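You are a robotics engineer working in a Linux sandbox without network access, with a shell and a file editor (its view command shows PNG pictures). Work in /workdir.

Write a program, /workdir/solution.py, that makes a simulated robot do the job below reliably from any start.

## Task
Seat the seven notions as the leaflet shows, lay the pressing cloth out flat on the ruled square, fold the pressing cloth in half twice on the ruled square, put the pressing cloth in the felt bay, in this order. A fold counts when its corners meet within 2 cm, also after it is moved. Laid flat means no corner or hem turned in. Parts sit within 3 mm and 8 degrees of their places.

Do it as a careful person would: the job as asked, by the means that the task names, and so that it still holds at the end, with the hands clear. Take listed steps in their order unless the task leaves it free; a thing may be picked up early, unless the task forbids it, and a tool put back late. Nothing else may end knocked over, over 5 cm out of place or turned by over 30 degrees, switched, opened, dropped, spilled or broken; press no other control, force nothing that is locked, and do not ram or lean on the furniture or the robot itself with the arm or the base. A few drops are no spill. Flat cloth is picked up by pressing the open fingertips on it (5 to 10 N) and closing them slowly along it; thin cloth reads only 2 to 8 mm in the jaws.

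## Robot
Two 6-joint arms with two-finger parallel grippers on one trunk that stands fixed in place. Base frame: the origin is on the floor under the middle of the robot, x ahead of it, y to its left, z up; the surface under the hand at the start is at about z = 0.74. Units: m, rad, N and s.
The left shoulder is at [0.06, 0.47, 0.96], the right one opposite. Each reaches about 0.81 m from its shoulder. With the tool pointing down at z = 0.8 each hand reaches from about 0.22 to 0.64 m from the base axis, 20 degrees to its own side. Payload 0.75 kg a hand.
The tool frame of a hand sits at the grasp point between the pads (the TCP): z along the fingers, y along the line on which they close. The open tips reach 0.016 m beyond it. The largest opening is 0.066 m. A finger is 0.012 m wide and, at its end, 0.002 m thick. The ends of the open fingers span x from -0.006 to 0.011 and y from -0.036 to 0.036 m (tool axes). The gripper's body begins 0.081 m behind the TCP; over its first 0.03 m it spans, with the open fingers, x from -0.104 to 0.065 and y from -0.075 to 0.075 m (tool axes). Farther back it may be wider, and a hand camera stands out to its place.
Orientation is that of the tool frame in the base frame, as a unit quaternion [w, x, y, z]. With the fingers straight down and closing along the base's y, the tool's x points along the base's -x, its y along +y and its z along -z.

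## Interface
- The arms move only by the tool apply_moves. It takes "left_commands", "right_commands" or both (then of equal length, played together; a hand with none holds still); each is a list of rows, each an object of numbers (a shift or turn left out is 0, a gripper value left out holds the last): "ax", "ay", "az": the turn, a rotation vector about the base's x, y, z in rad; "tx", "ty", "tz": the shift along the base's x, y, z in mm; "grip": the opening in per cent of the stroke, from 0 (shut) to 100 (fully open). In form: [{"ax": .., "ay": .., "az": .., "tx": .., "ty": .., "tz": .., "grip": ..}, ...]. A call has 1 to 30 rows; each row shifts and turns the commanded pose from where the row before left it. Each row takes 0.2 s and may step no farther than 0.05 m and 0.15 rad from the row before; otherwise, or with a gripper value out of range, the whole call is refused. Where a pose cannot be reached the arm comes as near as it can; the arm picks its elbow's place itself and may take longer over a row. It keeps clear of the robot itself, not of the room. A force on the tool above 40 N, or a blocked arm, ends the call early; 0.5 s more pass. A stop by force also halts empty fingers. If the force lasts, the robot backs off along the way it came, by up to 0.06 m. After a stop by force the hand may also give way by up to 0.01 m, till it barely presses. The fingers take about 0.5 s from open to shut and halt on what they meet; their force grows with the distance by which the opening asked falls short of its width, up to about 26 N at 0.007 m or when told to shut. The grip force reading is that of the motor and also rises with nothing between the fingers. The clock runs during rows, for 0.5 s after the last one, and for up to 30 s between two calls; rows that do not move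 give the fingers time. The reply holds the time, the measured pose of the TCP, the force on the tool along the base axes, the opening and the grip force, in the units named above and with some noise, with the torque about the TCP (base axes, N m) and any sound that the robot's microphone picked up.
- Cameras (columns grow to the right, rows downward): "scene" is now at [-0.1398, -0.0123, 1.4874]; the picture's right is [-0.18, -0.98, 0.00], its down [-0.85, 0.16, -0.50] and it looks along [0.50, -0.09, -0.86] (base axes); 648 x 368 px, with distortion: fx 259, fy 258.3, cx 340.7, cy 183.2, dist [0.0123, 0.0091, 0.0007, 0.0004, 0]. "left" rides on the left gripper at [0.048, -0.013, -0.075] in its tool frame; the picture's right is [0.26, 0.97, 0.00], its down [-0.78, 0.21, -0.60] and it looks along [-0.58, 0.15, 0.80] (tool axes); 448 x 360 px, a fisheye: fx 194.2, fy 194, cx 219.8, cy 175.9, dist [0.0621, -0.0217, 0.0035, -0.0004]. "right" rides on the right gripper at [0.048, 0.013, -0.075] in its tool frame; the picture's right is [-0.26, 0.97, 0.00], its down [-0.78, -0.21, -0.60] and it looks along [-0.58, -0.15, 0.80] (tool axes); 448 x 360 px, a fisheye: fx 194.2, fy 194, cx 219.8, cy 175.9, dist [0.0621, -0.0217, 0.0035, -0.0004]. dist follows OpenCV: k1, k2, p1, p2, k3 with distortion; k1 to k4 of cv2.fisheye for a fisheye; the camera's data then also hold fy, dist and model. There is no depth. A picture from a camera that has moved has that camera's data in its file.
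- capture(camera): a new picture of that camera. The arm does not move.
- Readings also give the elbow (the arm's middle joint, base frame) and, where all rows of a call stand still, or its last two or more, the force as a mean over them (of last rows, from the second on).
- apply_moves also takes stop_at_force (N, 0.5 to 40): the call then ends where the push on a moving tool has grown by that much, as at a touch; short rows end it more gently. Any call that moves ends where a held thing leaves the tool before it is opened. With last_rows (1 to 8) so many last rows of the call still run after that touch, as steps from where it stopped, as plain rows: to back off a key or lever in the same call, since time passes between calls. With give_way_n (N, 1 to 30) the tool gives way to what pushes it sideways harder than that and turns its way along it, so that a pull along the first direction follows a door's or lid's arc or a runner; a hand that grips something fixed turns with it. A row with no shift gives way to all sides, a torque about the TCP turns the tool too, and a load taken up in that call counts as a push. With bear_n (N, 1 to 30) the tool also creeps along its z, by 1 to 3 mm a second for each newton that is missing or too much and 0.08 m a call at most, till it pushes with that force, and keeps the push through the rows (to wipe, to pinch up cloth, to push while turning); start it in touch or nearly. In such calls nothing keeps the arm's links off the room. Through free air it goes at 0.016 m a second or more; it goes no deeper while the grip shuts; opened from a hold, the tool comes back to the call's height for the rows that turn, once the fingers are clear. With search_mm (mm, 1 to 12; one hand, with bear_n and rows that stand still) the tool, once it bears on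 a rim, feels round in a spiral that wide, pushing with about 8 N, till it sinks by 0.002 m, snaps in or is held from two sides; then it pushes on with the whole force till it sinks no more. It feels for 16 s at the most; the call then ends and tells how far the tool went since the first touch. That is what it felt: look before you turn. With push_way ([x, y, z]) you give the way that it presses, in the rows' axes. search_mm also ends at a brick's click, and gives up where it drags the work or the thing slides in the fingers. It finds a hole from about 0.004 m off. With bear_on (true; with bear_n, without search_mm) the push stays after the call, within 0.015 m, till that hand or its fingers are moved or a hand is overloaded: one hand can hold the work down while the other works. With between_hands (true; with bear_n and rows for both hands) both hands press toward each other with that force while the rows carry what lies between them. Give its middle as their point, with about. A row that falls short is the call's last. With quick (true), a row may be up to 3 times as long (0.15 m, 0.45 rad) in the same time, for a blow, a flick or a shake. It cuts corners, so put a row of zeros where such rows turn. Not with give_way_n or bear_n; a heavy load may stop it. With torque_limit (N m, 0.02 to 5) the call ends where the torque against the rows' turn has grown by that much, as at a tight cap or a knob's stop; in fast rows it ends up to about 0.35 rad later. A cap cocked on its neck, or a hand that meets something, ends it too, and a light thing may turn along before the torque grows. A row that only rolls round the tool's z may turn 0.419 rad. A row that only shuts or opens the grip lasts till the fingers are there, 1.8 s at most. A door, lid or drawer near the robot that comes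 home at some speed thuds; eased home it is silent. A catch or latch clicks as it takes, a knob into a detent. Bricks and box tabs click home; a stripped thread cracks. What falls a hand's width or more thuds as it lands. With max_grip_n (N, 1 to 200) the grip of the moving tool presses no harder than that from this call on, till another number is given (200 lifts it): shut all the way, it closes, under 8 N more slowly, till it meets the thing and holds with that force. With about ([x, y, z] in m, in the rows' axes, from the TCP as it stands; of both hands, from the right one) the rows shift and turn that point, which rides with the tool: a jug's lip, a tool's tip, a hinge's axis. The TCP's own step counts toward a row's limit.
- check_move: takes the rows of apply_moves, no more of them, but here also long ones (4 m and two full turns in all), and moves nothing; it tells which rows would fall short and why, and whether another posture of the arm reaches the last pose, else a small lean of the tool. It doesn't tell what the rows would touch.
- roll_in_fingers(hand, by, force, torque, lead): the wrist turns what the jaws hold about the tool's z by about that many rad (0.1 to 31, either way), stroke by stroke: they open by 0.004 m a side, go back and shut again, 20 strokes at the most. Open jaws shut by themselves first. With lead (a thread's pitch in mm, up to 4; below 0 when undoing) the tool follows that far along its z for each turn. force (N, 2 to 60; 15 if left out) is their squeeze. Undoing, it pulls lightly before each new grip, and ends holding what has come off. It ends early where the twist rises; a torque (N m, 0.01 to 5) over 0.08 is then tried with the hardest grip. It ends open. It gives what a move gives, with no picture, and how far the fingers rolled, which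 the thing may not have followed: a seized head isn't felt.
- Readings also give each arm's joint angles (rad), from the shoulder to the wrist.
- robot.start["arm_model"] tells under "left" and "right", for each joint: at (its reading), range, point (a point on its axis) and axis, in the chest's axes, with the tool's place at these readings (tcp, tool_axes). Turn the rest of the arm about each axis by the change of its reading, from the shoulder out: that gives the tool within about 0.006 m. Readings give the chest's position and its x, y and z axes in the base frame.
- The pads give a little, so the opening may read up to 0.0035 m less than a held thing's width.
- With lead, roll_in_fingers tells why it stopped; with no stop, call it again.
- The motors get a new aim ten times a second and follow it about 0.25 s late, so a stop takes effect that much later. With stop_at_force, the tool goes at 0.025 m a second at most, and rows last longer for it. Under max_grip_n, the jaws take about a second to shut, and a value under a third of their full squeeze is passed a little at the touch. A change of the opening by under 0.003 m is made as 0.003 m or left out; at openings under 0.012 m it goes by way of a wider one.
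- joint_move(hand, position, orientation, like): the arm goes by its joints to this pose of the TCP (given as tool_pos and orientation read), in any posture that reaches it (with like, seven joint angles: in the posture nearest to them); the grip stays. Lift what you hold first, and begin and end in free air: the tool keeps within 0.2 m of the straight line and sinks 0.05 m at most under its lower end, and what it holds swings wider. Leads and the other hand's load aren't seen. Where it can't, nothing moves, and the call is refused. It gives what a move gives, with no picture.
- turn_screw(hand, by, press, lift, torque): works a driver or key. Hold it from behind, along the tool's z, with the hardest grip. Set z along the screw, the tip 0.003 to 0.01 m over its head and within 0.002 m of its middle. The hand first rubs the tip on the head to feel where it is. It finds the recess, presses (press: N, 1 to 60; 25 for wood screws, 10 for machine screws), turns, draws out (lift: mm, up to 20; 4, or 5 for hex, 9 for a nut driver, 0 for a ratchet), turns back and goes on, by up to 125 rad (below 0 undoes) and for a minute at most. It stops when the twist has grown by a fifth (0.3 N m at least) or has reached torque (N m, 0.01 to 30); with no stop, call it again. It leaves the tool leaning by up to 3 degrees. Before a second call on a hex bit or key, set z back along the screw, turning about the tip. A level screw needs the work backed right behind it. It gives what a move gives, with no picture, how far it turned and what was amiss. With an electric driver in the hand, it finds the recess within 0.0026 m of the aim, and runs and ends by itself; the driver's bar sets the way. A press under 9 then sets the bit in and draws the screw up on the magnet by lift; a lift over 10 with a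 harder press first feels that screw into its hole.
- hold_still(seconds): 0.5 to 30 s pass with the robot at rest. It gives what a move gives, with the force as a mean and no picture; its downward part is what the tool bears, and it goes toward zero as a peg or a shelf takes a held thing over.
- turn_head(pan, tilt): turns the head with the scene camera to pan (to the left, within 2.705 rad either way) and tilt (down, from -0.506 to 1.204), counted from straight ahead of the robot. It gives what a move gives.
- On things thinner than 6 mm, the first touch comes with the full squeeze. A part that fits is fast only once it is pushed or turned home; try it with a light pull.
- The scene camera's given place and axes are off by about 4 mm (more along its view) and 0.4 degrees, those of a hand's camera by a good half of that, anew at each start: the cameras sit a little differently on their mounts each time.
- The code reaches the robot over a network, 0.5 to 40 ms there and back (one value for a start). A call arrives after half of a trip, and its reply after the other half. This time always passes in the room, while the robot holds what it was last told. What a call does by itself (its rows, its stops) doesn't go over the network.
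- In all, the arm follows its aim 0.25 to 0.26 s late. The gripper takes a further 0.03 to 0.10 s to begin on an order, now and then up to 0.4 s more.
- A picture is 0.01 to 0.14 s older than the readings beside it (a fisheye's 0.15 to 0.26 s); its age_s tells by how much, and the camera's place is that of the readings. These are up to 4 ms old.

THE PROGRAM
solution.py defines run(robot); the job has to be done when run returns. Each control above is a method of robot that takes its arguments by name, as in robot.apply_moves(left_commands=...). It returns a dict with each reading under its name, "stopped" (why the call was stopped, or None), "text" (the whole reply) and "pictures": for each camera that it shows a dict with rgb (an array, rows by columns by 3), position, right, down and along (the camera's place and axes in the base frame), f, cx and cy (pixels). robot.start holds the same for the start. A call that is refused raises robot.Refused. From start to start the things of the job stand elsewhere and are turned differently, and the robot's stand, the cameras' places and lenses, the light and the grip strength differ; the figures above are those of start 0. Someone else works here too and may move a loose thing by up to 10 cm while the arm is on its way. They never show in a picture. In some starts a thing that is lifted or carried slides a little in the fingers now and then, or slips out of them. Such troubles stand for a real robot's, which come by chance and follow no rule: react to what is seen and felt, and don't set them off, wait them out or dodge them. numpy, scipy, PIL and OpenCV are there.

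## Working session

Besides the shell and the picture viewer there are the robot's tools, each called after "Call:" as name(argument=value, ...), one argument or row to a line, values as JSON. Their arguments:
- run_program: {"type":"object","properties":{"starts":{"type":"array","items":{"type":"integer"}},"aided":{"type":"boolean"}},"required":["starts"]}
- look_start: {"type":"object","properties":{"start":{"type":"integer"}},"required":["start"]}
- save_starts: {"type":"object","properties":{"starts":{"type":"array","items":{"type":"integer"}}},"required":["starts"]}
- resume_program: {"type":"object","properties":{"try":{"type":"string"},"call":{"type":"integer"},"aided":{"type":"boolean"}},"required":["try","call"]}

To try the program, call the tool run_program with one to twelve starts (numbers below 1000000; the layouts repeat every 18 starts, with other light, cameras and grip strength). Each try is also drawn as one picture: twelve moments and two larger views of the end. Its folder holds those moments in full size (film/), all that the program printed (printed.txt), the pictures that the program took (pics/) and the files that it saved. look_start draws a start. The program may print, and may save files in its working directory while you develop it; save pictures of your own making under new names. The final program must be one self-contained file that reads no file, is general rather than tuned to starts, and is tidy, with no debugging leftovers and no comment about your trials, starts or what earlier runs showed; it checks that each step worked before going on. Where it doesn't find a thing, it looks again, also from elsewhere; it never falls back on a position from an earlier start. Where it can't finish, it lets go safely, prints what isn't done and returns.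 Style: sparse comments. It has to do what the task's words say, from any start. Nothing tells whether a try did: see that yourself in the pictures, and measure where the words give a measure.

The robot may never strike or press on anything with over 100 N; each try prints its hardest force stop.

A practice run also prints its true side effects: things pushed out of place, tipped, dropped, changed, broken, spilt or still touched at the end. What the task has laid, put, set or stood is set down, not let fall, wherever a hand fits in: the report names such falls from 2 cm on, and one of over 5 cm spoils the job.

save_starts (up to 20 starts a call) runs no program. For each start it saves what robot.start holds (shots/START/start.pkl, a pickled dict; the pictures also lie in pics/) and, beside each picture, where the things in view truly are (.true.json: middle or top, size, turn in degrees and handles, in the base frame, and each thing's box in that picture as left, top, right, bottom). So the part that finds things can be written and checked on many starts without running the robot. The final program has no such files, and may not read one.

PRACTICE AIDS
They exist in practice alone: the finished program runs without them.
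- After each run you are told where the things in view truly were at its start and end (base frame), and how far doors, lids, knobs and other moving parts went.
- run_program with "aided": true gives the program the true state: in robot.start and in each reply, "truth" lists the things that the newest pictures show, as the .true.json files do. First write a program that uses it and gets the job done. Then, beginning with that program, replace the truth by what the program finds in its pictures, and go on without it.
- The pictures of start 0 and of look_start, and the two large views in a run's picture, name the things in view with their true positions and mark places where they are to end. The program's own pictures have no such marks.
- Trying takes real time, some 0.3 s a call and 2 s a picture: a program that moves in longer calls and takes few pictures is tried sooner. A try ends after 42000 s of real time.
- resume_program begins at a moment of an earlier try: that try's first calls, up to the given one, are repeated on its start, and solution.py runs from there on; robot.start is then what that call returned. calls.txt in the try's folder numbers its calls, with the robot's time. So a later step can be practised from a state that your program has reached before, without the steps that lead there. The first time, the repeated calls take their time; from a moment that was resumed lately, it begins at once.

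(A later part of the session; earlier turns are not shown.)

View /workdir/view/a.png

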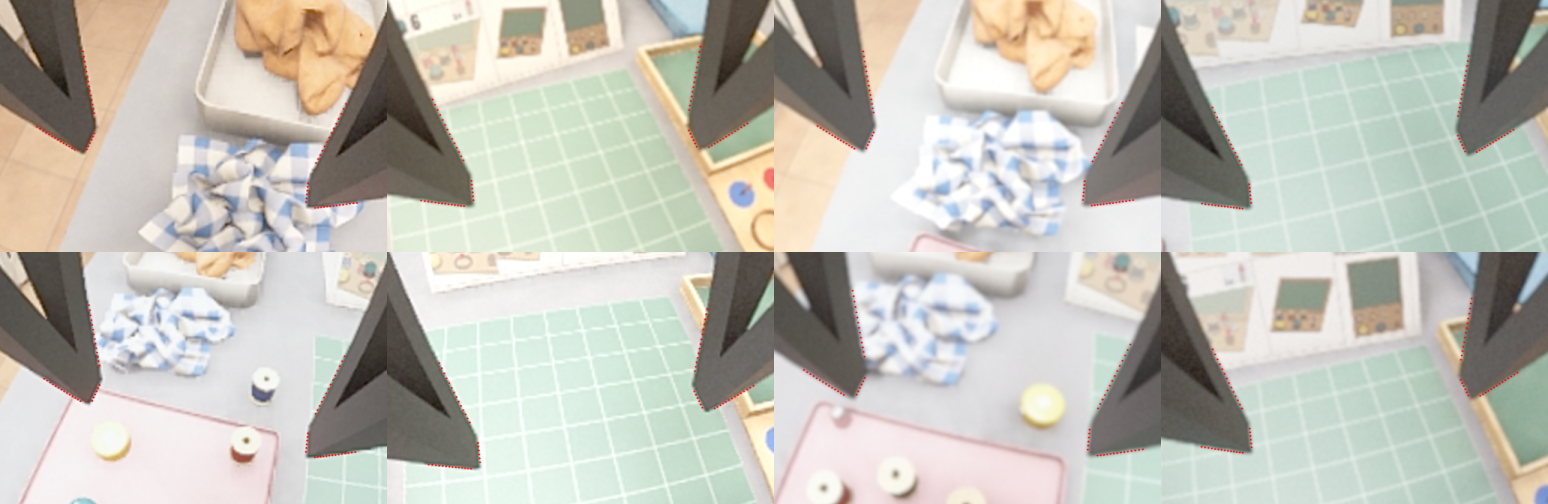

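```bash
cd /workdir; python3 - <<'EOF'
s=open('src/a_geometry.py').read()
s=s.replace("    return Rotation.from_rotvec(rotvec).as_matrix()\n","    return cv2.Rodrigues(np.asarray(rotvec, float))[0]\n")
open('src/a_geometry.py','w').write(s)
EOF
cat > src/b_robot.py <<'EOF'
JOINTS = [0, 1, 3, 4, 5, 6]
PLAY = np.array([5.0, 10.0, 9.0, 1.0, 2.0, 2.0]) * 1e-3
# Joint zeros, sag of shoulder and elbow, tool offset, base offset and base yaw.
ARM_SPREAD = np.r_[np.radians([1.5, 1, 1, 4, 3, 3]), 0.01, 0.02, [0.001] * 3, [0.006] * 3, 0.006, 0.006, 0.002, 0.006]
PAD = np.array([0.003, 0.0, 0.0])
TIP = 0.016
OPENING = 0.066
REACH = 0.575
FINGER_OUTLINE = np.array([[-0.0115, 0.0356, -0.0141], [-0.0009, 0.0326, 0.0153],
                           [0.0089, 0.0329, 0.016], [0.0119, 0.0438, -0.0027]])


def tool_axes(yaw, lean=(0.0, 0.0)):
    """Fingers down with the camera looking toward yaw, then leaning so that they point along lean."""
    return turn([lean[1], -lean[0], 0.0]) @ turn(UP * yaw) @ DOWN


def yaw_and_lean(R):
    angle = np.arccos(np.clip(-R[2, 2], -1, 1))
    lean = unit(R[:2, 2]) * angle
    return bearing(-(turn([-lean[1], lean[0], 0.0]) @ R)[:, 0]), lean


class Arm:
    """An arm whose true pose is learnt from its camera; poses are those of the middle of its pads."""

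    def __init__(self, name, start):
        model, chest = start["arm_model"][name], np.array(start["chest position"])
        self.name, self.side = name, 1 if name == "left" else -1
        self.zero = np.array(model["at"])[JOINTS]
        self.limits = np.array(model["range"])[JOINTS]
        self.pivots = np.array(model["point"])[JOINTS] + chest
        self.axes = unit(np.array(model["axis"])[JOINTS])
        u, _, v = np.linalg.svd(np.array(model["tool_axes"]).T)
        self.rest = Pose(np.array(model["tcp"]) + chest, u @ v)
        self.shoulder = self.pivots[1]
        self.errors, self.doubt = np.zeros(len(ARM_SPREAD)), np.diag(ARM_SPREAD ** 2)
        self.mount_error = np.zeros(3)
        self.slack = np.zeros(6)
        self.read(start)

    def read(self, reply):
        w, x, y, z = reply[self.name + "_orientation"]
        self.reading = Pose(reply[self.name + "_tool_pos"], Rotation.from_quat([x, y, z, w]).as_matrix())
        angles = np.array(reply[self.name + "_joint angles"])[JOINTS]
        self.q = self.solve(self.reading, angles, lambda q: self.nominal(q)[0])
        self.pose = self.true(self.q)
        self.width = reply[self.name + "_grip_width"]
        self.force = np.array(reply[self.name + "_force"])

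    def nominal(self, q):
        R, t, axes, pivots = np.eye(3), np.zeros(3), [], []
        for axis, pivot, angle in zip(self.axes, self.pivots, q - self.zero):
            axes.append(R @ axis)
            pivots.append(R @ pivot + t)
            R = R @ turn(axis * angle)
            t = pivots[-1] - R @ pivot
        pose = Pose(t, R) * self.rest
        return pose, np.vstack([np.cross(axes, pose.p - np.array(pivots)).T, np.array(axes).T])

    def true(self, q, errors=None):
        e = self.errors if errors is None else errors
        bent = q + e[:6]
        bent[1:3] += e[6:8] * self.nominal(q)[1][2, 1:3]
        return Pose(e[14:17], turn(UP * e[17])) * self.nominal(bent)[0] * Pose(e[8:11] + PAD, turn(e[11:14]))

    def solve(self, goal, q, forward=None):
        forward = forward or self.true
        for _ in range(12):
            miss = forward(q).twist_to(goal)
            if length(miss) < 2e-5:
                break
            J = self.nominal(q)[1]
            q = q + np.clip(np.linalg.solve(J.T @ J + 1e-5 * np.eye(6), J.T @ miss), -0.4, 0.4)
        return q

    def learn(self, twist, info):
        slope = np.stack([self.pose.twist_to(self.true(self.q, self.errors + 1e-5 * e)) / 1e-5
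                          for e in np.eye(len(self.errors))], 1)
        info = info @ np.linalg.inv(np.eye(6) + np.diag([0.0005 ** 2] * 3 + [0.002 ** 2] * 3) @ info)
        self.doubt = np.linalg.inv(np.linalg.inv(self.doubt) + slope.T @ info @ slope)
        self.errors = self.errors + self.doubt @ slope.T @ info @ twist
        self.doubt += np.diag((ARM_SPREAD / 50) ** 2)
        self.pose = self.true(self.q)

    def outward(self, p):
        return bearing(np.asarray(p)[:2] - self.shoulder[:2])

    def lean_to_reach(self, p, limit=REACH):
        """The least outward lean with which the pads get to p."""
        way = heading(self.outward(p))
        for angle in np.radians(np.arange(0, 90, 1.0)):
            if length(p - 0.2 * (way * np.sin(angle) - UP * np.cos(angle)) - self.shoulder) < limit:
                break
        return way[:2] * angle

    def over(self, p, yaw=None):
        p = np.array(p, float)
        return Pose(p, tool_axes(self.outward(p) if yaw is None else yaw, self.lean_to_reach(p)))

    def between(self, a, b, part):
        (yaw_a, lean_a), (yaw_b, lean_b) = yaw_and_lean(a.R), yaw_and_lean(b.R)
        yaw_a, yaw_b = (self.outward(p) + wrap(yaw - self.outward(p)) for p, yaw in ((a.p, yaw_a), (b.p, yaw_b)))
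        return Pose(a.p + (b.p - a.p) * part, tool_axes(yaw_a + (yaw_b - yaw_a) * part, lean_a + (lean_b - lean_a) * part))

    def rows(self, poses):
        """Rows through these poses, with each joint's friction taken up ahead of its motion."""
        rows, q, slack = [], self.q, self.slack
        last = self.nominal(q + slack)[0]
        for pose in poses:
            ahead = self.solve(pose, q)
            slack = np.clip(slack + np.clip(8 * (ahead - q), -1.2 * PLAY, 1.2 * PLAY), -PLAY, PLAY)
            q, command = ahead, self.nominal(ahead + slack)[0]
            step = last.twist_to(command)
            step /= max(1, length(step[:3]) / 0.049, length(step[3:]) / 0.148)
            last = last.nudged(step)
            rows.append(dict(zip(("tx", "ty", "tz", "ax", "ay", "az"), map(float, step * [1e3, 1e3, 1e3, 1, 1, 1]))))
        return rows, q + slack


class Rig:
    def __init__(self, robot):
        self.robot = robot
        self.left, self.right = self.arms = [Arm(name, robot.start) for name in ("left", "right")]
        self.scene_fix = Pose(np.zeros(3), np.eye(3))
        self.mat = None

    def take(self, reply):
        for arm in self.arms:
            arm.read(reply)
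        self.reply = reply
        return not reply["stopped"] and "out of reach" not in reply["text"]

    def play(self, paths, grips=None, **options):
        """Runs one pose a row for each arm; False if the call stopped or fell short."""
        count = len(next(iter(paths.values())))
        for first in range(0, count, 30):
            commands, aims = {}, {}
            for arm, poses in paths.items():
                rows, aims[arm] = arm.rows(poses[first:first + 30])
                if grips and arm in grips:
                    for row, width in zip(rows, np.broadcast_to(grips[arm], count)[first:]):
                        row["grip"] = float(np.clip(100 * width / OPENING, 0, 100))
                commands[arm.name + "_commands"] = rows
            done = self.take(self.robot.apply_moves(**commands, **options))
            for arm, aim in aims.items():
                arm.slack = np.clip(aim - arm.q, -PLAY, PLAY) * done
            if not done:
                return False
        return True

    def move(self, routes, step=0.03, grips=None, **options):
        """Takes the arms together along lists of waypoints, easing in and out."""
        routes = {arm: [arm.pose] + (route if isinstance(route, list) else [route]) for arm, route in routes.items()}
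        legs = []
        for i in range(len(next(iter(routes.values()))) - 1):
            size = 1e-4
            for arm, route in routes.items():
                swing = 4 * length(route[i].twist_to(arm.between(route[i], route[i + 1], 0.25))[3:])
                size = max(size, length(route[i + 1].p - route[i].p) / step, swing / min(0.11, 8 * step))
            legs.append(size)
        marks = np.r_[0, np.cumsum(legs)]
        speeds = np.ones(int(np.ceil(marks[-1])))
        if marks[-1] * step > 0.012 and step > 0.006:
            speeds = np.r_[0.4, speeds, 0.5, 0.2, 0.05]
        places = np.interp(np.cumsum(speeds) / speeds.sum() * marks[-1], marks, np.arange(len(marks)))
        paths = {arm: [arm.between(route[i], route[i + 1], t - i) for t in places for i in [min(int(t), len(legs) - 1)]]
                 for arm, route in routes.items()}
        return self.play(paths, grips, **options)

    def settle(self, goals, within=0.001, tries=8):
        for _ in range(tries):
            misses = {arm: arm.pose.twist_to(goal) for arm, goal in goals.items()}
            off = {arm: goals[arm] for arm, miss in misses.items() if length(miss[:3]) > within or length(miss[3:]) > 0.015}
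            if not off:
                return True
            if not self.move(off, step=0.01):
                return False
        return False

    def go(self, arm, route, step=0.03, width=None, within=0.004):
        route = route if isinstance(route, list) else [route]
        done = self.move({arm: route}, step, None if width is None else {arm: width})
        if done:
            self.settle({arm: route[-1]}, within)
        return done

    def grip(self, widths, rows=1, **options):
        """Takes the fingers to these openings, evenly over the rows."""
        commands = {arm.name + "_commands": [{"grip": float(np.clip(100 * w / OPENING, 0, 100))}
                                             for w in np.linspace(arm.width, width, rows + 1)[1:]]
                    for arm, width in widths.items()}
        return self.take(self.robot.apply_moves(**commands, **options))

    def pause(self, seconds=0.5):
        self.take(self.robot.hold_still(seconds=seconds))

    def look(self, arm):
        self.pause()
        view = View(self.robot.capture(camera=arm.name)["pictures"][arm.name])
        view.mount = (arm.reading.inverse() * view.pose).shifted(-PAD - arm.mount_error)
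        return view.placed(arm.pose * view.mount)

    def scene(self):
        view = View(self.robot.capture(camera="scene")["pictures"]["scene"])
        return view.placed(self.scene_fix * view.pose)

    def park(self, *arms):
        routes = {}
        for arm in arms:
            rest = arm.over([0.33, arm.side * 0.5, 1.02], 0.0)
            routes[arm] = [arm.pose.shifted(UP * np.clip(0.93 - arm.pose.p[2], 0, 0.2)), rest]
        self.move(routes, step=0.035)


def fingers_offset(view):
    """How far the open fingers lie from where the camera's given mount puts them."""
    curves = []
    for side in (1, -1):
        corners = FINGER_OUTLINE * [1, side, 1] - PAD
        for a, b, count in zip(corners, corners[1:], (14, 6, 14)):
            ends = [a + (b - a) * 0.15, b - (b - a) * 0.15]
            curves.append(segment(*ends[::-side], count))
    points, along = joined(curves)
    view, grey = view.placed(view.mount), view.rgb.mean(-1) / 255
    fit = Fit(lambda x: (view.project(points + x), view.project(points + x + 1e-4 * along)),
              lambda uv: rise(sample(grey, uv)), [0.003] * 3, [12, 8, 4, 2], least=0.08)
    return fit.x if fit.good.mean() > 0.7 else None
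EOF
cat > src/c_mat.py <<'EOF'
MAT = np.array([0.36, 0.38])
MAT_LINES = joined([segment(*(np.array([[t, -0.5, 0], [t, 0.5, 0]])[:, order] * np.r_[MAT, 1]), 32)
                    for t in np.arange(-3, 4) / 8 for order in ([0, 1, 2], [1, 0, 2])])


def ruled_lines(rgb, size=7):
    """Where a picture is green, and how strongly pale lines stand out on that green."""
    smooth = blur(rgb, 0.8)
    ground = cv2.morphologyEx(smooth, cv2.MORPH_OPEN, np.ones((size, size), np.uint8))
    r, g, b = np.moveaxis(ground, -1, 0)
    green = ((g > 1.02 * r) & (g > 1.02 * b) & (2 * g > 1.1 * (r + b)) & (g > 60) & (r > 0.55 * g)).astype(np.float32)
    return green, (smooth[..., 0] - r) / (g + 20) * cv2.erode(green, np.ones((3, 3), np.uint8))


def along_ridges(ridges):
    return lambda uv: ndimage.gaussian_filter1d(sample(ridges, uv), 1.5, axis=1)


def find_mat(view):
    green, ridges = ruled_lines(view.rgb, 5)
    plan = Plan((0.0, 0.95), (-0.7, 0.5), 0.004)
    seen = plan.draw(view, green)
    lines = blur(np.clip(plan.draw(view, ridges) / 0.05, 0, 1), 1.0)
    stencil = Plan((-0.26, 0.261), (-0.26, 0.261), 0.004)
    best = (0, None)
    for yaw in np.radians(np.arange(-30, 31, 2)):
        local = flat_pose(0, 0, yaw).local(stencil.points)[..., :2] / MAT
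        edge = np.abs(local).max(-1)
        area = np.where(edge < 0.5, 1, -1.0 * (edge < 0.55)).astype(np.float32)
        ruled = ((np.abs(wrap(local, 1 / 8)).min(-1) < 0.01) & (edge < 0.48)).astype(np.float32)
        rating = cv2.filter2D(seen, -1, area, borderType=0) + cv2.filter2D(lines, -1, ruled, borderType=0)
        _, top, _, place = cv2.minMaxLoc(rating)
        if top > best[0]:
            best = (top, np.r_[plan.point(place)[:2], yaw])
    if best[0] < 3000:
        return None
    points, along = MAT_LINES

    def curves(x):
        mat = flat_pose(*(best[1] + x))
        return view.project(mat(points)), view.project(mat(points + 1e-4 * along))

    fit = Fit(curves, along_ridges(ridges), [0.01, 0.01, 0.05], [4, 3, 2], least=0.015)
    return flat_pose(*(best[1] + fit.x)) if np.isfinite(fit.miss).sum() > 120 else None


def fit_on_mat(view, mat, pivot, spread, spans, start=None):
    """The twist about the pivot that brings a view's camera into line with the mat's ruling."""
    points, along = mat(MAT_LINES[0]), MAT_LINES[1] @ mat.R.T
    hold = Pose(pivot, np.eye(3))
    mount = hold.inverse() * view.pose

    def curves(x):
        moved = view.placed(hold.nudged(x) * mount)
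        return moved.project(points), moved.project(points + 1e-4 * along)

    if not hasattr(view, "ridges"):
        view.green, view.ridges = ruled_lines(view.rgb, 7 if view.fisheye else 5)
    fit = Fit(curves, along_ridges(view.ridges), spread, spans, start, least=0.03 if view.fisheye else 0.015)
    fit.view = view.placed(hold.nudged(fit.x) * mount)
    return fit


def first_fit_on_mat(view, mat, pivot):
    """As fit_on_mat, for an arm that may be several degrees off."""
    view.green, view.ridges = ruled_lines(view.rgb)
    near = blur(np.clip(view.ridges / 0.1, 0, 1), 3)
    cells = (np.array(list(itertools.product(range(-5, 5), range(-5, 5)))) + 0.5) / 8
    centres, inside = mat(np.c_[cells * MAT, np.zeros(len(cells))]), np.abs(cells).max(1) < 0.5
    hold, points = Pose(pivot, np.eye(3)), mat(MAT_LINES[0])
    mount = hold.inverse() * view.pose

    def on_green(moved):
        return sample(view.green, moved.project(centres)) @ np.where(inside, 1, -1)

    def rating(x):
        moved = view.placed(hold.nudged(x) * mount)
        return sample(near, moved.project(points)).sum() + on_green(moved)

    shifts = [np.zeros(3)] + [0.012 * heading(a) for a in np.arange(4) * np.pi / 2]
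    starts = [np.r_[shift, np.radians(angles)] for shift in shifts
              for angles in itertools.product(np.arange(-9, 10, 3), repeat=3)]
    fits = [fit_on_mat(view, mat, pivot, [0.015] * 3 + [0.1] * 3, [12, 8, 5, 3, 2], x)
            for x in sorted(starts, key=rating)[-8:]]
    return max(fits, key=lambda fit: fit.good.sum() + 5 * on_green(fit.view))


def look_on_mat(rig, arm):
    """A picture whose camera is placed by the mat's ruling, from which the arm learns too."""
    view = rig.look(arm)
    fit = fit_on_mat(view, rig.mat, arm.pose.p, [0.004] * 3 + [0.02] * 3, [10, 6, 3, 2])
    fit.view.sure = fit.good.sum() > 70 and fit.good.sum() > 0.7 * np.isfinite(fit.miss).sum()
    if not fit.view.sure:
        view.sure = False
        return view
    arm.learn(fit.x, fit.info)
    return fit.view


def calibrate_scene(rig):
    for pan, tilt in ((-0.1, 0.9), (-0.25, 1.0), (0.1, 1.0), (-0.1, 0.75)):
        rig.take(rig.robot.turn_head(pan=pan, tilt=tilt))
        rig.pause()
        view = rig.scene()
        rig.mat = find_mat(view)
        if rig.mat is not None:
            fit = fit_on_mat(view, rig.mat, view.pose.p, [0.005, 0.005, 0.008] + [0.007] * 3, [3, 2, 2])
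            rig.scene_fix = fit.view.pose * view.pose.inverse()
            return fit.view
    raise Failed("the ruled square was not found")


def calibrate_arm(rig, arm):
    x, y = rig.mat.p[:2]
    near = np.clip(y + arm.side * 0.1, -0.3, 0.04) if arm.side < 0 else max(y + 0.12, 0.0)
    stations = [(x - 0.06, near, 0.97, -0.5), (x - 0.08, near - 0.03 * arm.side, 0.9, 0.0), (x, near, 0.9, -0.9)]
    known = 0
    for *p, swing in stations + [(a, b, c + 0.03, d + 0.3) for a, b, c, d in stations]:
        rig.go(arm, arm.over(p, arm.outward(p) - arm.side * swing), width=OPENING, within=0.02)
        if known:
            known += look_on_mat(rig, arm).sure
        else:
            view = rig.look(arm)
            offset = fingers_offset(view)
            if offset is None:
                continue
            view.mount = view.mount.shifted(-offset)
            fit = first_fit_on_mat(view.placed(arm.pose * view.mount), rig.mat, arm.pose.p)
            if fit.good.sum() > 150:
                arm.mount_error, known = offset, 1
                arm.learn(fit.x, fit.info)
        if known == 3:
            return
    raise Failed(f"the {arm.name} camera could not be matched to the ruled square")
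EOF
cat > build.py <<'EOF'
import sys, glob
src="\n\n".join(open(f).read() for f in sorted(glob.glob('/workdir/src/*.py')))
if len(sys.argv)>1:
    src+="\n\n"+open('/workdir/devhook.py').read()+"\n\n"+open(sys.argv[1]).read()
open('/workdir/solution.py','w').write(src)
compile(src,'solution','exec')
EOF
cat > devhook.py <<'EOF'
import pickle, traceback, time
np.set_printoptions(precision=4,suppress=True,linewidth=170)
LOG=[]
class Spy:
    def __init__(s,r): s.r=r; s.start=r.start; s.Refused=r.Refused; s.n=0; s.truth={}; s.note(r.start); s.clock=0
    def note(s,rep):
        for t in rep.get('truth',None) or []: s.truth[t['name']]=t
    def __getattr__(s,k):
        f=getattr(s.r,k)
        def g(**kw):
            rep=f(**kw); s.n+=1; s.note(rep); s.clock=rep.get('clock',s.clock)
            if k!='check_move' and (rep['stopped'] or 'out of reach' in rep['text']):
                print('   [call',s.n,'stop]',rep['stopped'],[l[:150] for l in rep['text'].split('\n') if 'out of reach' in l])
            if 'sound' in rep['text'] or 'heard' in rep['text']: print('   [call',s.n,']',[l[:150] for l in rep['text'].split('\n') if 'sound' in l or 'heard' in l])
            return rep
        return g
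def keep(tag,view,**extra):
    v=copy.copy(view); d=dict(tag=tag,call=SPY.n,jpg=cv2.imencode('.png',v.rgb.astype(np.uint8))[1].tobytes(),p=v.pose.p,R=v.pose.R,focal=v.focal,centre=v.centre,dist=v.dist,fisheye=v.fisheye,truth=copy.deepcopy(SPY.truth),**extra)
    if hasattr(v,'mount'): d['mount']=(v.mount.p,v.mount.R)
    LOG.append(d)
def state(rig):
    return dict(mat=(rig.mat.p.tolist(),rig.mat.R.tolist()),fix=(rig.scene_fix.p.tolist(),rig.scene_fix.R.tolist()),arms=[(a.errors.tolist(),a.doubt.tolist(),a.mount_error.tolist()) for a in rig.arms])
def restore(rig,s):
    rig.mat=Pose(*s['mat']); rig.scene_fix=Pose(*s['fix'])
    for a,(e,d,m) in zip(rig.arms,s['arms']): a.errors=np.array(e); a.doubt=np.array(d); a.mount_error=np.array(m); a.pose=a.true(a.q)
STATES={}
def mark(rig,tag):
    STATES[SPY.n]=state(rig); print('== call',SPY.n,'t',SPY.clock,tag)
def devrun(robot,body):
    global SPY
    SPY=Spy(robot)
    try: body(SPY)
    except Exception: print(traceback.format_exc()[-1500:])
    pickle.dump((LOG,STATES),open('log.pkl','wb'))
EOF
cat >> dev.py <<'EOF'
def views(run):
    L,S=pickle.load(open(glob.glob(f'/workdir/runs/{run}*/log.pkl')[0],'rb')); out=[]
    for d in L:
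        v=View.__new__(View); v.rgb=cv2.imdecode(np.frombuffer(d['jpg'],np.uint8),1).astype(np.float32); v.pose=Pose(d['p'],d['R'])
        for k in d:
            if k not in ('p','R','jpg'): setattr(v,k,d[k])
        if 'mount' in d: v.mount=Pose(*d['mount'])
        out.append(v)
    return out
def topview(v,xs,ys,cell,z=TABLE): return Plan(xs,ys,cell,z).draw(v)[::-1,::-1].copy()
def label(im,t):
    im=np.ascontiguousarray(np.clip(im,0,255).astype(np.uint8)); cv2.putText(im,str(t),(3,14),0,0.45,(255,255,0),1); return im
def upright(v): return v.rgb[::-1,::-1] if v.fisheye else v.rgb
EOF
python3 -c "
from dev import *
import time
for s in range(18):
    v=View(shot(s)['pictures']['scene']); t=time.time(); m=find_mat(v)
    if m is None: print(s,None); continue
    f=fit_on_mat(v,m,v.pose.p,[0.005,0.005,0.008]+[0.007]*3,[3,2,2])
    T=truth(s); out=''
    M=flat_pose(*T['ruled square']['top'][:2],0)
    for h in ('left','right'):
        st=shot(s); w=View(st['pictures'][h]); g=first_fit_on_mat(w,M,np.array(st[h+'_tool_pos'])); out+=f' {g.good.sum():3d} {np.round(g.x[:3]*1e3)} {np.round(np.degrees(g.x[3:]),1)}'
    print(s,np.round((m.p-T['ruled square']['top'])[:2]*1e3,1),round(np.degrees(bearing(m.R[:,0])),2),f.good.sum(),out,round(time.time()-t,1))
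"
```

```text
0 [-9.1  3.7] -0.19 431   78 [49. 93. -9.] [-14.4  10.9 -10.2] 381 [ 4. -1. -3.] [-1.6 -1.6 -4.2] 0.9
1 [0.2 2.8] -0.02 423  223 [4. 7. 1.] [ 3.8  0.2 -2.6] 330 [ 0. -4.  2.] [-0.4  2.  -1. ] 0.8
2 [7.8 3.3] -0.12 419  273 [-2. -3.  5.] [-1.3 -1.2 -1.6] 363 [ 3.  1. -1.] [0.6 0.7 3.2] 0.8
3 [6.4 6.3] -0.54 419  288 [-3. -0. -5.] [-2.6  1.9 -1.3] 284 [-3.  3. -0.] [ 1.4 -0.9 -0.8] 0.8
4 [1.9 1.5] -0.16 257  237 [48.  5.  5.] [ 2.5 -0.2 -0.4] 332 [1. 2. 1.] [-1.6 -2.5 -2.3] 0.8
5 [ 0.6 -3.8] 0.3 422  295 [-42.   1.   4.] [-1.2  1.2 -0.3] 364 [5. 7. 2.] [-1.  -3.8  2.2] 0.8
6 [-5.3  3.3] 0.17 408  360 [-3. -8.  2.] [-0.1 -2.7  1.7] 398 [-3.  6. -1.] [ 1.  -2.   0.2] 0.9
7 [ 3.6 -5.2] 0.05 425  209 [2. 2. 1.] [-1.3 -0.3 -0.1] 376 [ 4. -3. -4.] [-1.3 -0.5 -2.6] 0.8
8 [ 1.1 -0.1] 0.09 410  242 [49.  0.  0.] [-0.   0.   1.9] 294 [-3.  4. -2.] [ 1.6 -0.6 -1.9] 0.8
9 [ 1.7 -7.2] -0.31 421  322 [ 7. -4.  1.] [ 5.9 -7.7  1.5] 376 [-1.  4.  2.] [ 0.7 -0.9  1.2] 0.8
10 [3.8 7. ] 0.45 422   48 [ -15.   10. -141.] [-22.6  12.7  -2.9] 349 [4. 2. 4.] [-1.6 -0.9  0.7] 0.8
11 [8.1 3.3] 0.14 379   57 [-12.  -6.  -3.] [-8.6 -3.3  3.9] 351 [5. 3. 1.] [-3.3 -3.9 -1.1] 0.8
12 [11.2  3.1] 0.01 425  267 [-1.  9.  8.] [-0.2  3.  -0.7] 401 [-4.  0.  1.] [ 0.6  0.5 -1.5] 0.9
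13 [4.9 2.4] 0.37 416  329 [-3.  2.  3.] [-2.2  3.3  2.2] 405 [-7.  4.  8.] [ 4.5  3.8 -0.9] 0.9
14 [-2.1  3.2] -0.25 410  279 [43.  0.  1.] [-1.1  0.8 -2. ] 319 [-3.  7. -1.] [ 3.4 -0.9 -5.1] 0.8
15 [6.3 8.2] 0.2 427  327 [-0. -2. -2.] [-1.7  0.3  2.4] 394 [-5.  6.  3.] [ 2.6 -0.5  0.7] 0.8
16 [ 1.9 -3.6] 0.3 410  358 [-4. -0.  3.] [-1.5  0.3 -0.8] 261 [ 1. -2.  2.] [ 2.2  2.8 -2.1] 0.8
17 [-3.4 -3.2] 0.51 421  311 [0. 4. 5.] [1.6 0.8 0.4] 307 [-0. -2.  2.] [-0.1  0.8  1.2] 0.8
```

```bash
cd /workdir; python3 - <<'EOF'
s=open('src/c_mat.py').read()
s=s.replace("key=lambda fit: fit.good.sum() + 5 * on_green(fit.view))","key=lambda fit: fit.good.sum() + 5 * on_green(fit.view) - 4 * (length(fit.x[:3]) / 0.008) ** 2)")
s=s.replace("if fit.good.sum() > 150:","if fit.good.sum() > 150 and length(fit.x[:3]) < 0.028:")
open('src/c_mat.py','w').write(s)
EOF
cat > e1.py <<'EOF'
def body(robot):
    rig=Rig(robot); L,R=rig.arms
    rig.park(L,R)
    v=calibrate_scene(rig); keep('scene',v)
    off=rig.mat.p-robot.truth['ruled square']['top']; print('mat off',off)
    calibrate_arm(rig,R); print('R',np.degrees(R.errors[:6]),R.errors[6:],R.mount_error)
    T=lambda n: np.array(robot.truth[n].get('centre',robot.truth[n].get('top')))+off
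    m=rig.mat.p
    def shoot(arm,p,yaw,tag,lean=None):
        g=arm.over(p,yaw) if lean is None else Pose(p,tool_axes(yaw,lean))
        n=robot.n; rig.go(arm,g,within=0.001); e=arm.pose.twist_to(g); before=arm.pose; n=robot.n-n
        v=look_on_mat(rig,arm); keep(tag,v,off=off,sure=v.sure,arm=arm.name)
        print(tag,n,'servo',np.round(e[:3]*1e3,1),v.sure,'model',np.round((before*v.mount).twist_to(v.pose)*([1e3]*3+[57.3]*3),1))
    for d,yaw in (((-0.04,-0.24,0.90),0.5),((-0.08,-0.26,0.84),0.9),((-0.08,-0.33,0.84),0.6),((-0.1,-0.4,0.83),0.8),((-0.13,-0.33,0.81),1.2),((-0.08,-0.41,0.815),1.3),((-0.1,-0.25,0.815),0.3),((0.06,-0.3,0.86),0.8)):
        shoot(R,at_height(m+d,d[2]),yaw,'tray')
    rig.park(R)
    calibrate_arm(rig,L); print('L',np.degrees(L.errors[:6]),L.errors[6:],L.mount_error)
    c=T('pink notions tray')
    for d,yaw in (((0.04,0,0.92),-0.3),((0.0,-0.04,0.92),-1.0),((0.0,0.05,0.88),-0.6)):
        shoot(L,at_height(c+d,d[2]),yaw,'pink')
    for n in ('blue cotton reel','tailors thimble','round tape measure','little pincushion','chalk pen'):
        shoot(L,at_height(T(n),0.845),-0.6,n)
    rig.park(L); keep('scene',rig.scene(),off=off)
def run(robot): devrun(robot,body)
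EOF
python3 build.py e1.py
```

```text
(no output)
```

Call:
run_program(
  starts=[0,3],
  aided=true,
)

```text
start 0: the program ran to its end; ended at 137 s after 129 calls; force stops 0; side effects: none; picture: runs/006_start0/film.png
truly, at the start (base frame, m): blue cotton reel middle [0.363, 0.155, 0.764], turned 179.0 degrees; red cotton reel middle [0.37, 0.352, 0.764], turned -89.0 degrees; black cotton reel middle [0.392, 0.268, 0.764], turned 78.0 degrees; tailors thimble middle [0.297, 0.219, 0.755], turned 163.0 degrees; round tape measure middle [0.281, 0.357, 0.755], turned 74.0 degrees; little pincushion middle [0.293, 0.271, 0.763], turned -150.0 degrees; chalk pen middle [0.311, 0.174, 0.776], turned 47.0 degrees; pressing cloth middle [0.52, 0.341, 0.756], its own corners [[0.473, 0.446, 0.741], [0.46, 0.3, 0.74], [0.578, 0.287, 0.741], [0.589, 0.436, 0.741]], 30% lying open; ruled square top [0.4, -0.08, 0.74], turned -90.0 degrees; felt bay top [0.475, -0.415, 0.748], turned -90.0 degrees; pink notions tray middle [0.323, 0.255, 0.746], turned -89.0 degrees; patched orange t-shirt middle [0.756, 0.321, 0.778], its own corners (two of the hem, then the upper outer ends) [[0.786, 0.298, 0.745], [0.728, 0.309, 0.745], [0.661, 0.288, 0.745], [0.806, 0.364, 0.745]], the middle of its top edge [0.721, 0.325, 0.804], 17% lying open; mending basket middle [0.745, 0.315, 0.767], turned -90.0 degrees
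truly, at the end (base frame, m): blue cotton reel middle [0.363, 0.155, 0.764], turned 179.0 degrees; red cotton reel middle [0.37, 0.352, 0.764], turned -89.0 degrees; black cotton reel middle [0.392, 0.268, 0.764], turned 78.0 degrees; tailors thimble middle [0.297, 0.219, 0.755], turned 163.0 degrees; round tape measure middle [0.281, 0.357, 0.755], turned 74.0 degrees; little pincushion middle [0.293, 0.271, 0.763], turned -150.0 degrees; chalk pen middle [0.311, 0.174, 0.776], turned 47.0 degrees; pressing cloth middle [0.52, 0.341, 0.756], its own corners [[0.473, 0.446, 0.741], [0.46, 0.3, 0.74], [0.578, 0.287, 0.741], [0.589, 0.436, 0.741]], 30% lying open; ruled square top [0.4, -0.08, 0.74], turned -90.0 degrees; felt bay top [0.475, -0.415, 0.748], turned -90.0 degrees; wooden fitting tray middle [0.41, -0.415, 0.758], turned -90.0 degrees; pink notions tray middle [0.323, 0.255, 0.746], turned -89.0 degrees; folded blue t-shirt middle [0.705, -0.47, 0.771], turned -89.0 degrees
mat off [-0.0073  0.0046  0.    ]
R [ 0.6068  0.1514 -0.0306 -1.9539  0.9292  4.5658] [ 0.0004  0.003  -0.0001  0.0004 -0.0001 -0.0008 -0.0031  0.001  -0.0042  0.0065  0.0003 -0.001 ] [ 0.0003 -0.0005 -0.0027]
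tray 8 servo [-0.7  0.  -0. ] True model [-1.   0.2  0.  -0.  -0.1 -0. ]
tray 3 servo [-0.4  0.1  0.1] True model [ 0.5  0.2 -0.2 -0.  -0.  -0. ]
tray 1 servo [ 0.5  0.  -0.8] True model [ 0.5 -0.3 -0.1  0.   0.   0. ]
tray 6 servo [ 0.6 -0.2 -0.5] True model [-0.1  1.2  1.6 -0.4  0.1 -0.1]
tray 3 servo [0.1 0.4 0.3] True model [-0.2  0.6 -0.4 -0.  -0.1 -0.4]
tray 2 servo [0.4 0.5 0.5] True model [ 0.2  1.8 -0.8 -0.1 -0.1  0.2]
tray 4 servo [-0.1  0.4 -0.2] True model [-0.1 -0.1 -0.1 -0.1 -0.1 -0. ]
tray 4 servo [ 0.1 -0.6 -0.1] True model [-0.2 -1.1 -0.   0.  -0.  -0. ]
L [-0.0864  0.03   -0.0447  0.1028  2.301  -0.0375] [-0.0026 -0.0005  0.0001 -0.0002 -0.0001 -0.0037  0.0006  0.     -0.0001  0.0046  0.0005  0.0004] [ 0.0006 -0.0005 -0.0014]
pink 6 servo [ 0.7  0.5 -0.5] True model [1.5 0.3 0.1 0.  0.1 0. ]
pink 2 servo [-0.2  0.1 -0.4] True model [-0.2 -0.  -0.4  0.1 -0.  -0.1]
pink 5 servo [ 0.2 -0.5  0.1] True model [-0.2  0.2  0.4  0.1  0.1 -0. ]
blue cotton reel 6 servo [-0.3  0.8 -0.2] True model [ 0.4 -0.6  0.4  0.   0.1 -0. ]
tailors thimble 8 servo [-0.1 -0.2 -0.5] True model [ 0.3  0.3  0.4  0.   0.2 -0.1]
round tape measure 3 servo [ 0.3 -0.6  0.2] False model [-0.2  0.   0.   0.  -0.   0. ]
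little pincushion 5 servo [ 0.2 -0.3 -0.1] True model [-0.2 -0.3 -0.3  0.   0.1  0. ]
chalk pen 3 servo [-0.4  0.2 -0.3] True model [ 0.1  0.2  0.2 -0.1 -0.1 -0.1]

start 3: the program ran to its end; ended at 130 s after 115 calls; force stops 0; side effects: none; picture: runs/006_start3/film.png
truly, at the start (base frame, m): blue cotton reel middle [0.334, 0.115, 0.764], turned -46.0 degrees; red cotton reel middle [0.315, 0.236, 0.764], turned -20.0 degrees; black cotton reel middle [0.345, 0.179, 0.764], turned -22.0 degrees; tailors thimble middle [0.392, 0.263, 0.755], turned -48.0 degrees; round tape measure middle [0.455, 0.065, 0.751], turned -150.0 degrees; little pincushion middle [0.266, 0.125, 0.763], turned 104.0 degrees; chalk pen middle [0.252, 0.062, 0.776], turned -48.0 degrees; pressing cloth middle [0.52, 0.241, 0.756], its own corners [[0.473, 0.346, 0.741], [0.46, 0.2, 0.74], [0.578, 0.187, 0.741], [0.589, 0.336, 0.741]], 30% lying open; ruled square top [0.4, -0.18, 0.74], turned -90.0 degrees; felt bay top [0.475, -0.515, 0.748], turned -90.0 degrees; pink notions tray middle [0.312, 0.165, 0.746], turned -90.0 degrees; leaflet middle [0.701, -0.163, 0.873], turned -93.0 degrees; wooden fitting tray middle [0.41, -0.515, 0.758], turned -90.0 degrees
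truly, at the end (base frame, m): blue cotton reel middle [0.334, 0.115, 0.764], turned -46.0 degrees; red cotton reel middle [0.315, 0.236, 0.764], turned -20.0 degrees; black cotton reel middle [0.345, 0.179, 0.764], turned -22.0 degrees; tailors thimble middle [0.392, 0.263, 0.755], turned -48.0 degrees; round tape measure middle [0.455, 0.065, 0.751], turned -150.0 degrees; little pincushion middle [0.266, 0.125, 0.763], turned 104.0 degrees; chalk pen middle [0.252, 0.062, 0.776], turned -48.0 degrees; pressing cloth middle [0.52, 0.241, 0.756], its own corners [[0.473, 0.346, 0.741], [0.46, 0.2, 0.74], [0.578, 0.187, 0.741], [0.589, 0.336, 0.741]], 30% lying open; ruled square top [0.4, -0.18, 0.74], turned -90.0 degrees; felt bay top [0.475, -0.515, 0.748], turned -90.0 degrees; wooden fitting tray middle [0.41, -0.515, 0.758], turned -90.0 degrees; pink notions tray middle [0.312, 0.165, 0.746], turned -90.0 degrees
mat off [0.0084 0.0091 0.    ]
R [ 0.1326 -0.0391 -0.0407  0.5878 -0.9473  1.5056] [ 0.0023  0.0033 -0.0002  0.0003  0.0001 -0.0003 -0.0055  0.0003  0.0041  0.0061 -0.0004  0.0024] [-0.0014 -0.0011 -0.0006]
tray 4 servo [-0.3 -0.3 -0.3] True model [-2.1  0.2 -0.   0.1  0.  -0. ]
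tray 4 servo [ 0.2 -0.3 -0.3] True model [ 0.   0.3 -0.1  0.1 -0.   0. ]
tray 2 servo [-0.2  0.6 -0.1] True model [-0.4 -0.2  0.5 -0.1  0.  -0.1]
tray 1 servo [-0.5  0.2 -0.3] False model [ 0.6 -0.6  0.3 -0.3  0.   0. ]
tray 3 servo [ 0.5 -0.3  0.5] True model [0.5 0.4 0.  0.  0.1 0. ]
tray 3 servo [ 0.4  0.2 -0.2] True model [-1.2  4.6 -2.1  0.  -0.6  0.1]
tray 4 servo [-0.7 -0.2 -0.1] True model [-0.2 -0.9  0.2  0.1  0.1  0. ]
tray 4 servo [ 0.5  0.2 -0.1] True model [ 0.8 -1.3 -0.2  0.   0.3  0.1]
L [-1.1526 -0.0274 -0.1289  2.888  -0.895  -2.9377] [-0.0018  0.003   0.0002 -0.0006  0.     -0.0018  0.0047  0.0007  0.0034  0.012   0.0001  0.0002] [ 0.0016 -0.0013 -0.0067]
pink 8 servo [-0.1  0.4  0.2] True model [ 2.2  0.1  0.8 -0.   0.1  0. ]
pink 2 servo [-0.6 -0.3 -0.1] True model [ 0.2 -0.5  0.1  0.  -0.2 -0.1]
pink 3 servo [ 0.6 -0.3 -0.6] True model [-0.2  0.7  0.1 -0.   0.   0.2]
blue cotton reel 2 servo [-0.   0.7  0.7] True model [-0.2 -0.1  0.   0.1 -0.1  0.1]
tailors thimble 2 servo [0.4 0.3 0.7] False model [ 0.1  0.3  0.1 -0.  -0.  -0. ]
round tape measure 2 servo [-0.5 -0.2  0.3] True model [ 0.2 -0.7  1.  -0.1  0.1 -0.1]
little pincushion 4 servo [0.8 0.1 0. ] True model [ 0.3  0.4 -0.7  0.1 -0.   0. ]
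chalk pen 5 servo [ 0.3 -0.1 -0.7] True model [ 0.2 -0.1 -0.7  0.2 -0.2 -0. ]
```

```bash
cd /workdir; python3 -c "
from dev import *
V=views('006_start0'); T=[v for v in V if v.tag=='tray']; off=T[0].off
c=np.array([0.41,-0.415])+off[:2]
ims=[]
for i in (0,2,3,4):
    im=topview(T[i],(c[0]-0.2,c[0]-0.02),(c[1]-0.14,c[1]+0.14),0.0004,0.748)
    ims.append(label(im,i))
show('a',montage(ims,2))
ims=[]
for v in V:
    if v.tag in v.truth:
        u=v.project(np.array(v.truth[v.tag]['centre'])+off).astype(int); ims.append(big(v.rgb[u[1]-55:u[1]+55,u[0]-45:u[0]+45][::-1,::-1],3))
for v in views('006_start3'):
    if v.tag in v.truth:
        u=v.project(np.array(v.truth[v.tag]['centre'])+v.off).astype(int); ims.append(big(v.rgb[u[1]-55:u[1]+55,u[0]-45:u[0]+45][::-1,::-1],3))
show('b',montage(ims,5))
"
```

```text
(no output)
```

View /workdir/view/a.png

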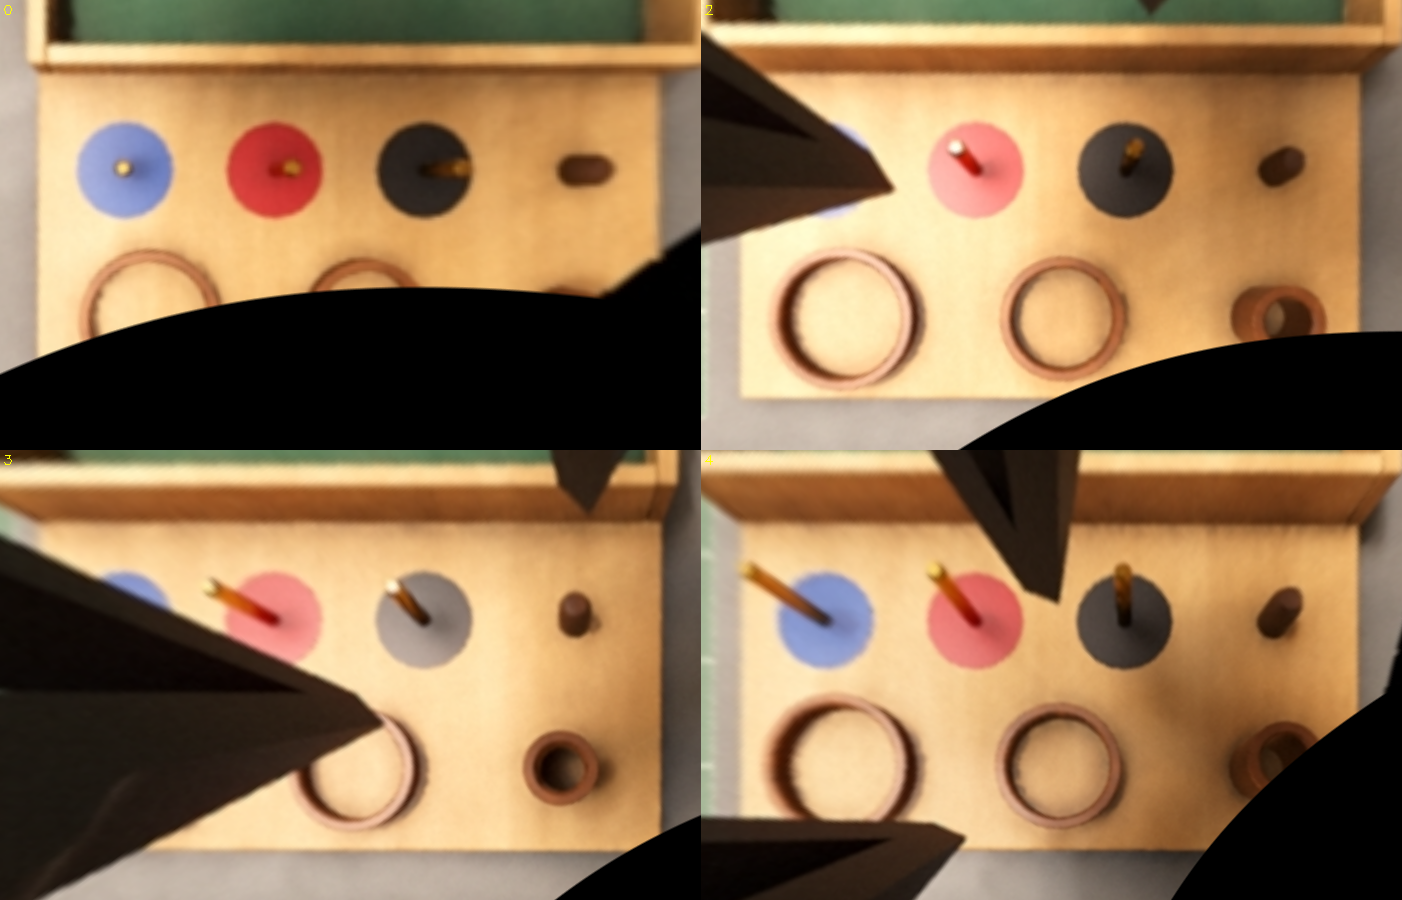

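View /workdir/view/b.png

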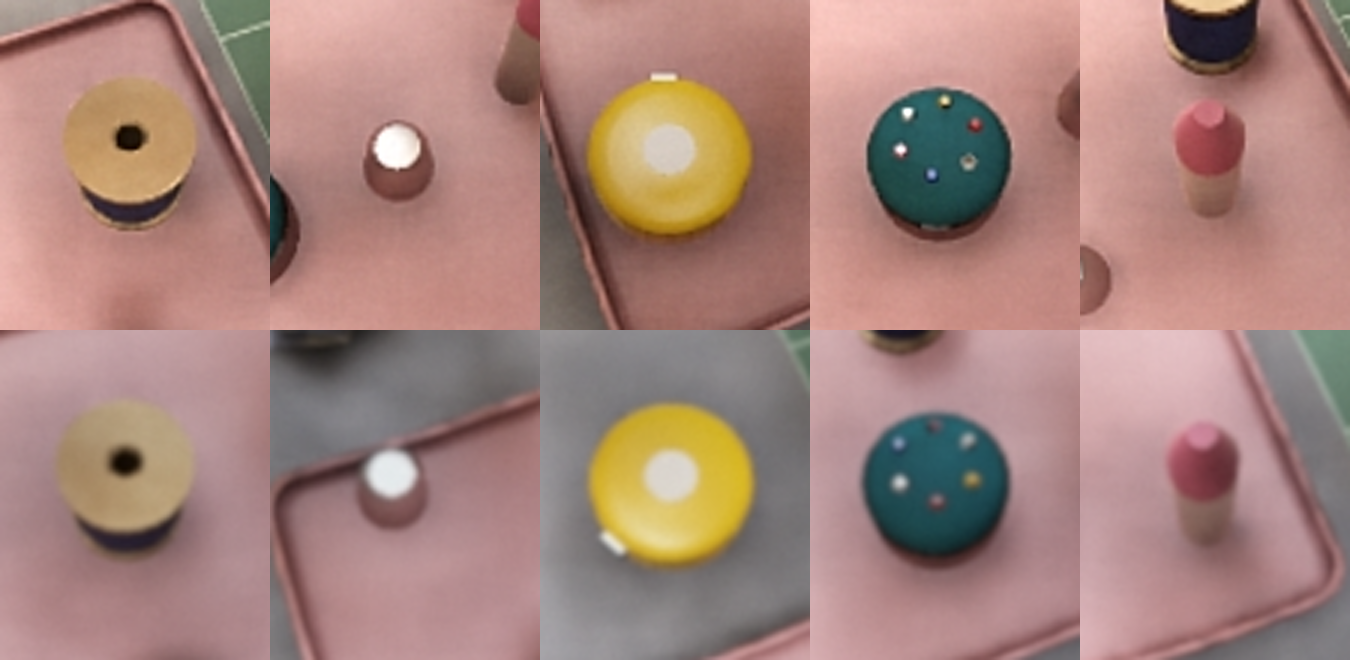

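```bash
cd /workdir; cat > build.py <<'EOF'
import sys, glob, pickle
src="\n\n".join(open(f).read() for f in sorted(glob.glob('/workdir/src/*.py')))
if len(sys.argv)>1:
    src+="\n\n"+open('/workdir/devhook.py').read()+"\n\n"
    if len(sys.argv)>2:
        S=pickle.load(open(glob.glob(f'/workdir/runs/{sys.argv[2]}*/log.pkl')[0],'rb'))[1]
        src+="STATE="+repr(S[max(S)])+"\n"
    src+=open(sys.argv[1]).read()
open('/workdir/solution.py','w').write(src)
compile(src,'solution','exec')
EOF
cat > e2.py <<'EOF'
def pinch(rig,arm,p,yaw,width=0.04,force=7):
    g=arm.over(at_height(p,TABLE+TIP),yaw)
    g=g.shifted(at_height(p,TABLE)-g([0,0,TIP]))
    rig.go(arm,g.shifted(UP*0.06),width=width)
    rig.go(arm,g.shifted(UP*0.008),step=0.015,within=0.002)
    keep('pre',rig.look(arm))
    rep=rig.robot.apply_moves(**{arm.name+'_commands':[{}]*10},bear_n=force,push_way=[0,0,-1]); rig.take(rep)
    print('bear',arm.pose([0,0,TIP])-at_height(p,TABLE),arm.force,rep['clock'],[l for l in rep['text'].split('\n') if ':' not in l[:24]])
    rig.grip({arm:0.0},rows=12,bear_n=force,push_way=[0,0,-1]); rep=rig.reply
    print('shut',arm.pose([0,0,TIP])-at_height(p,TABLE),arm.force,arm.width,rep[arm.name+'_grip_force'],rep['clock'],[l for l in rep['text'].split('\n') if ':' not in l[:24]])
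    keep('shut',rig.look(arm))
    rig.go(arm,g.shifted(UP*0.04),step=0.01)
    print('lift',arm.width); keep('lift',rig.look(arm))
def body(robot):
    rig=Rig(robot); L,R=rig.arms
    rig.park(L,R)
    v=calibrate_scene(rig); keep('scene',v)
    off=rig.mat.p-robot.truth['ruled square']['top']
    calibrate_arm(rig,R); rig.park(R)
    calibrate_arm(rig,L)
    C=np.array(robot.truth['pressing cloth']['own_corners'])+off
    c=C.mean(0)
    rig.go(L,L.over(at_height(c+[0.03,0,0],0.9),0.0)); keep('cloth',rig.look(L))
    mark(rig,'calibrated')
    pinch(rig,L,C[1]+[0.013,0.013,0],np.radians(-45))
    rig.go(L,L.over([0.46,-0.04,0.79]),step=0.015); keep('drag',rig.look(L)); keep('scene',rig.scene())
    print(robot.truth['pressing cloth'])
    rig.go(L,L.over([0.46,-0.04,0.762]),step=0.015); rig.grip({L:0.04},3)
    rig.park(L); keep('scene',rig.scene())
    print(robot.truth['pressing cloth'])
    mark(rig,'dragged')
def run(robot): devrun(robot,body)
EOF
python3 build.py e2.py
cat > sheet.py <<'EOF'
from dev import *
V=views(sys.argv[1]); a=sys.argv[2:]
if a and a[0]!='all': V=[v for v in V if any(v.tag.startswith(t) for t in a[0].split(','))]
cols=int(a[1]) if len(a)>1 else 4; sc=float(a[2]) if len(a)>2 else 1.0
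if len(a)>3: V=eval('V['+a[3]+']')
ims=[]
for v in V:
    im=upright(v) if v.fisheye else topview(v,(0.16,0.16+0.54),(-0.6,0.6),0.0015)[:,176:624] if v.tag=='mid' else cv2.resize(v.rgb[60:340,150:520],(448,339),interpolation=cv2.INTER_CUBIC)
    ims.append(label(im,f'{v.call} {v.tag}'))
show('a',montage(ims,cols,sc))
EOF
```

```text
(no output)
```

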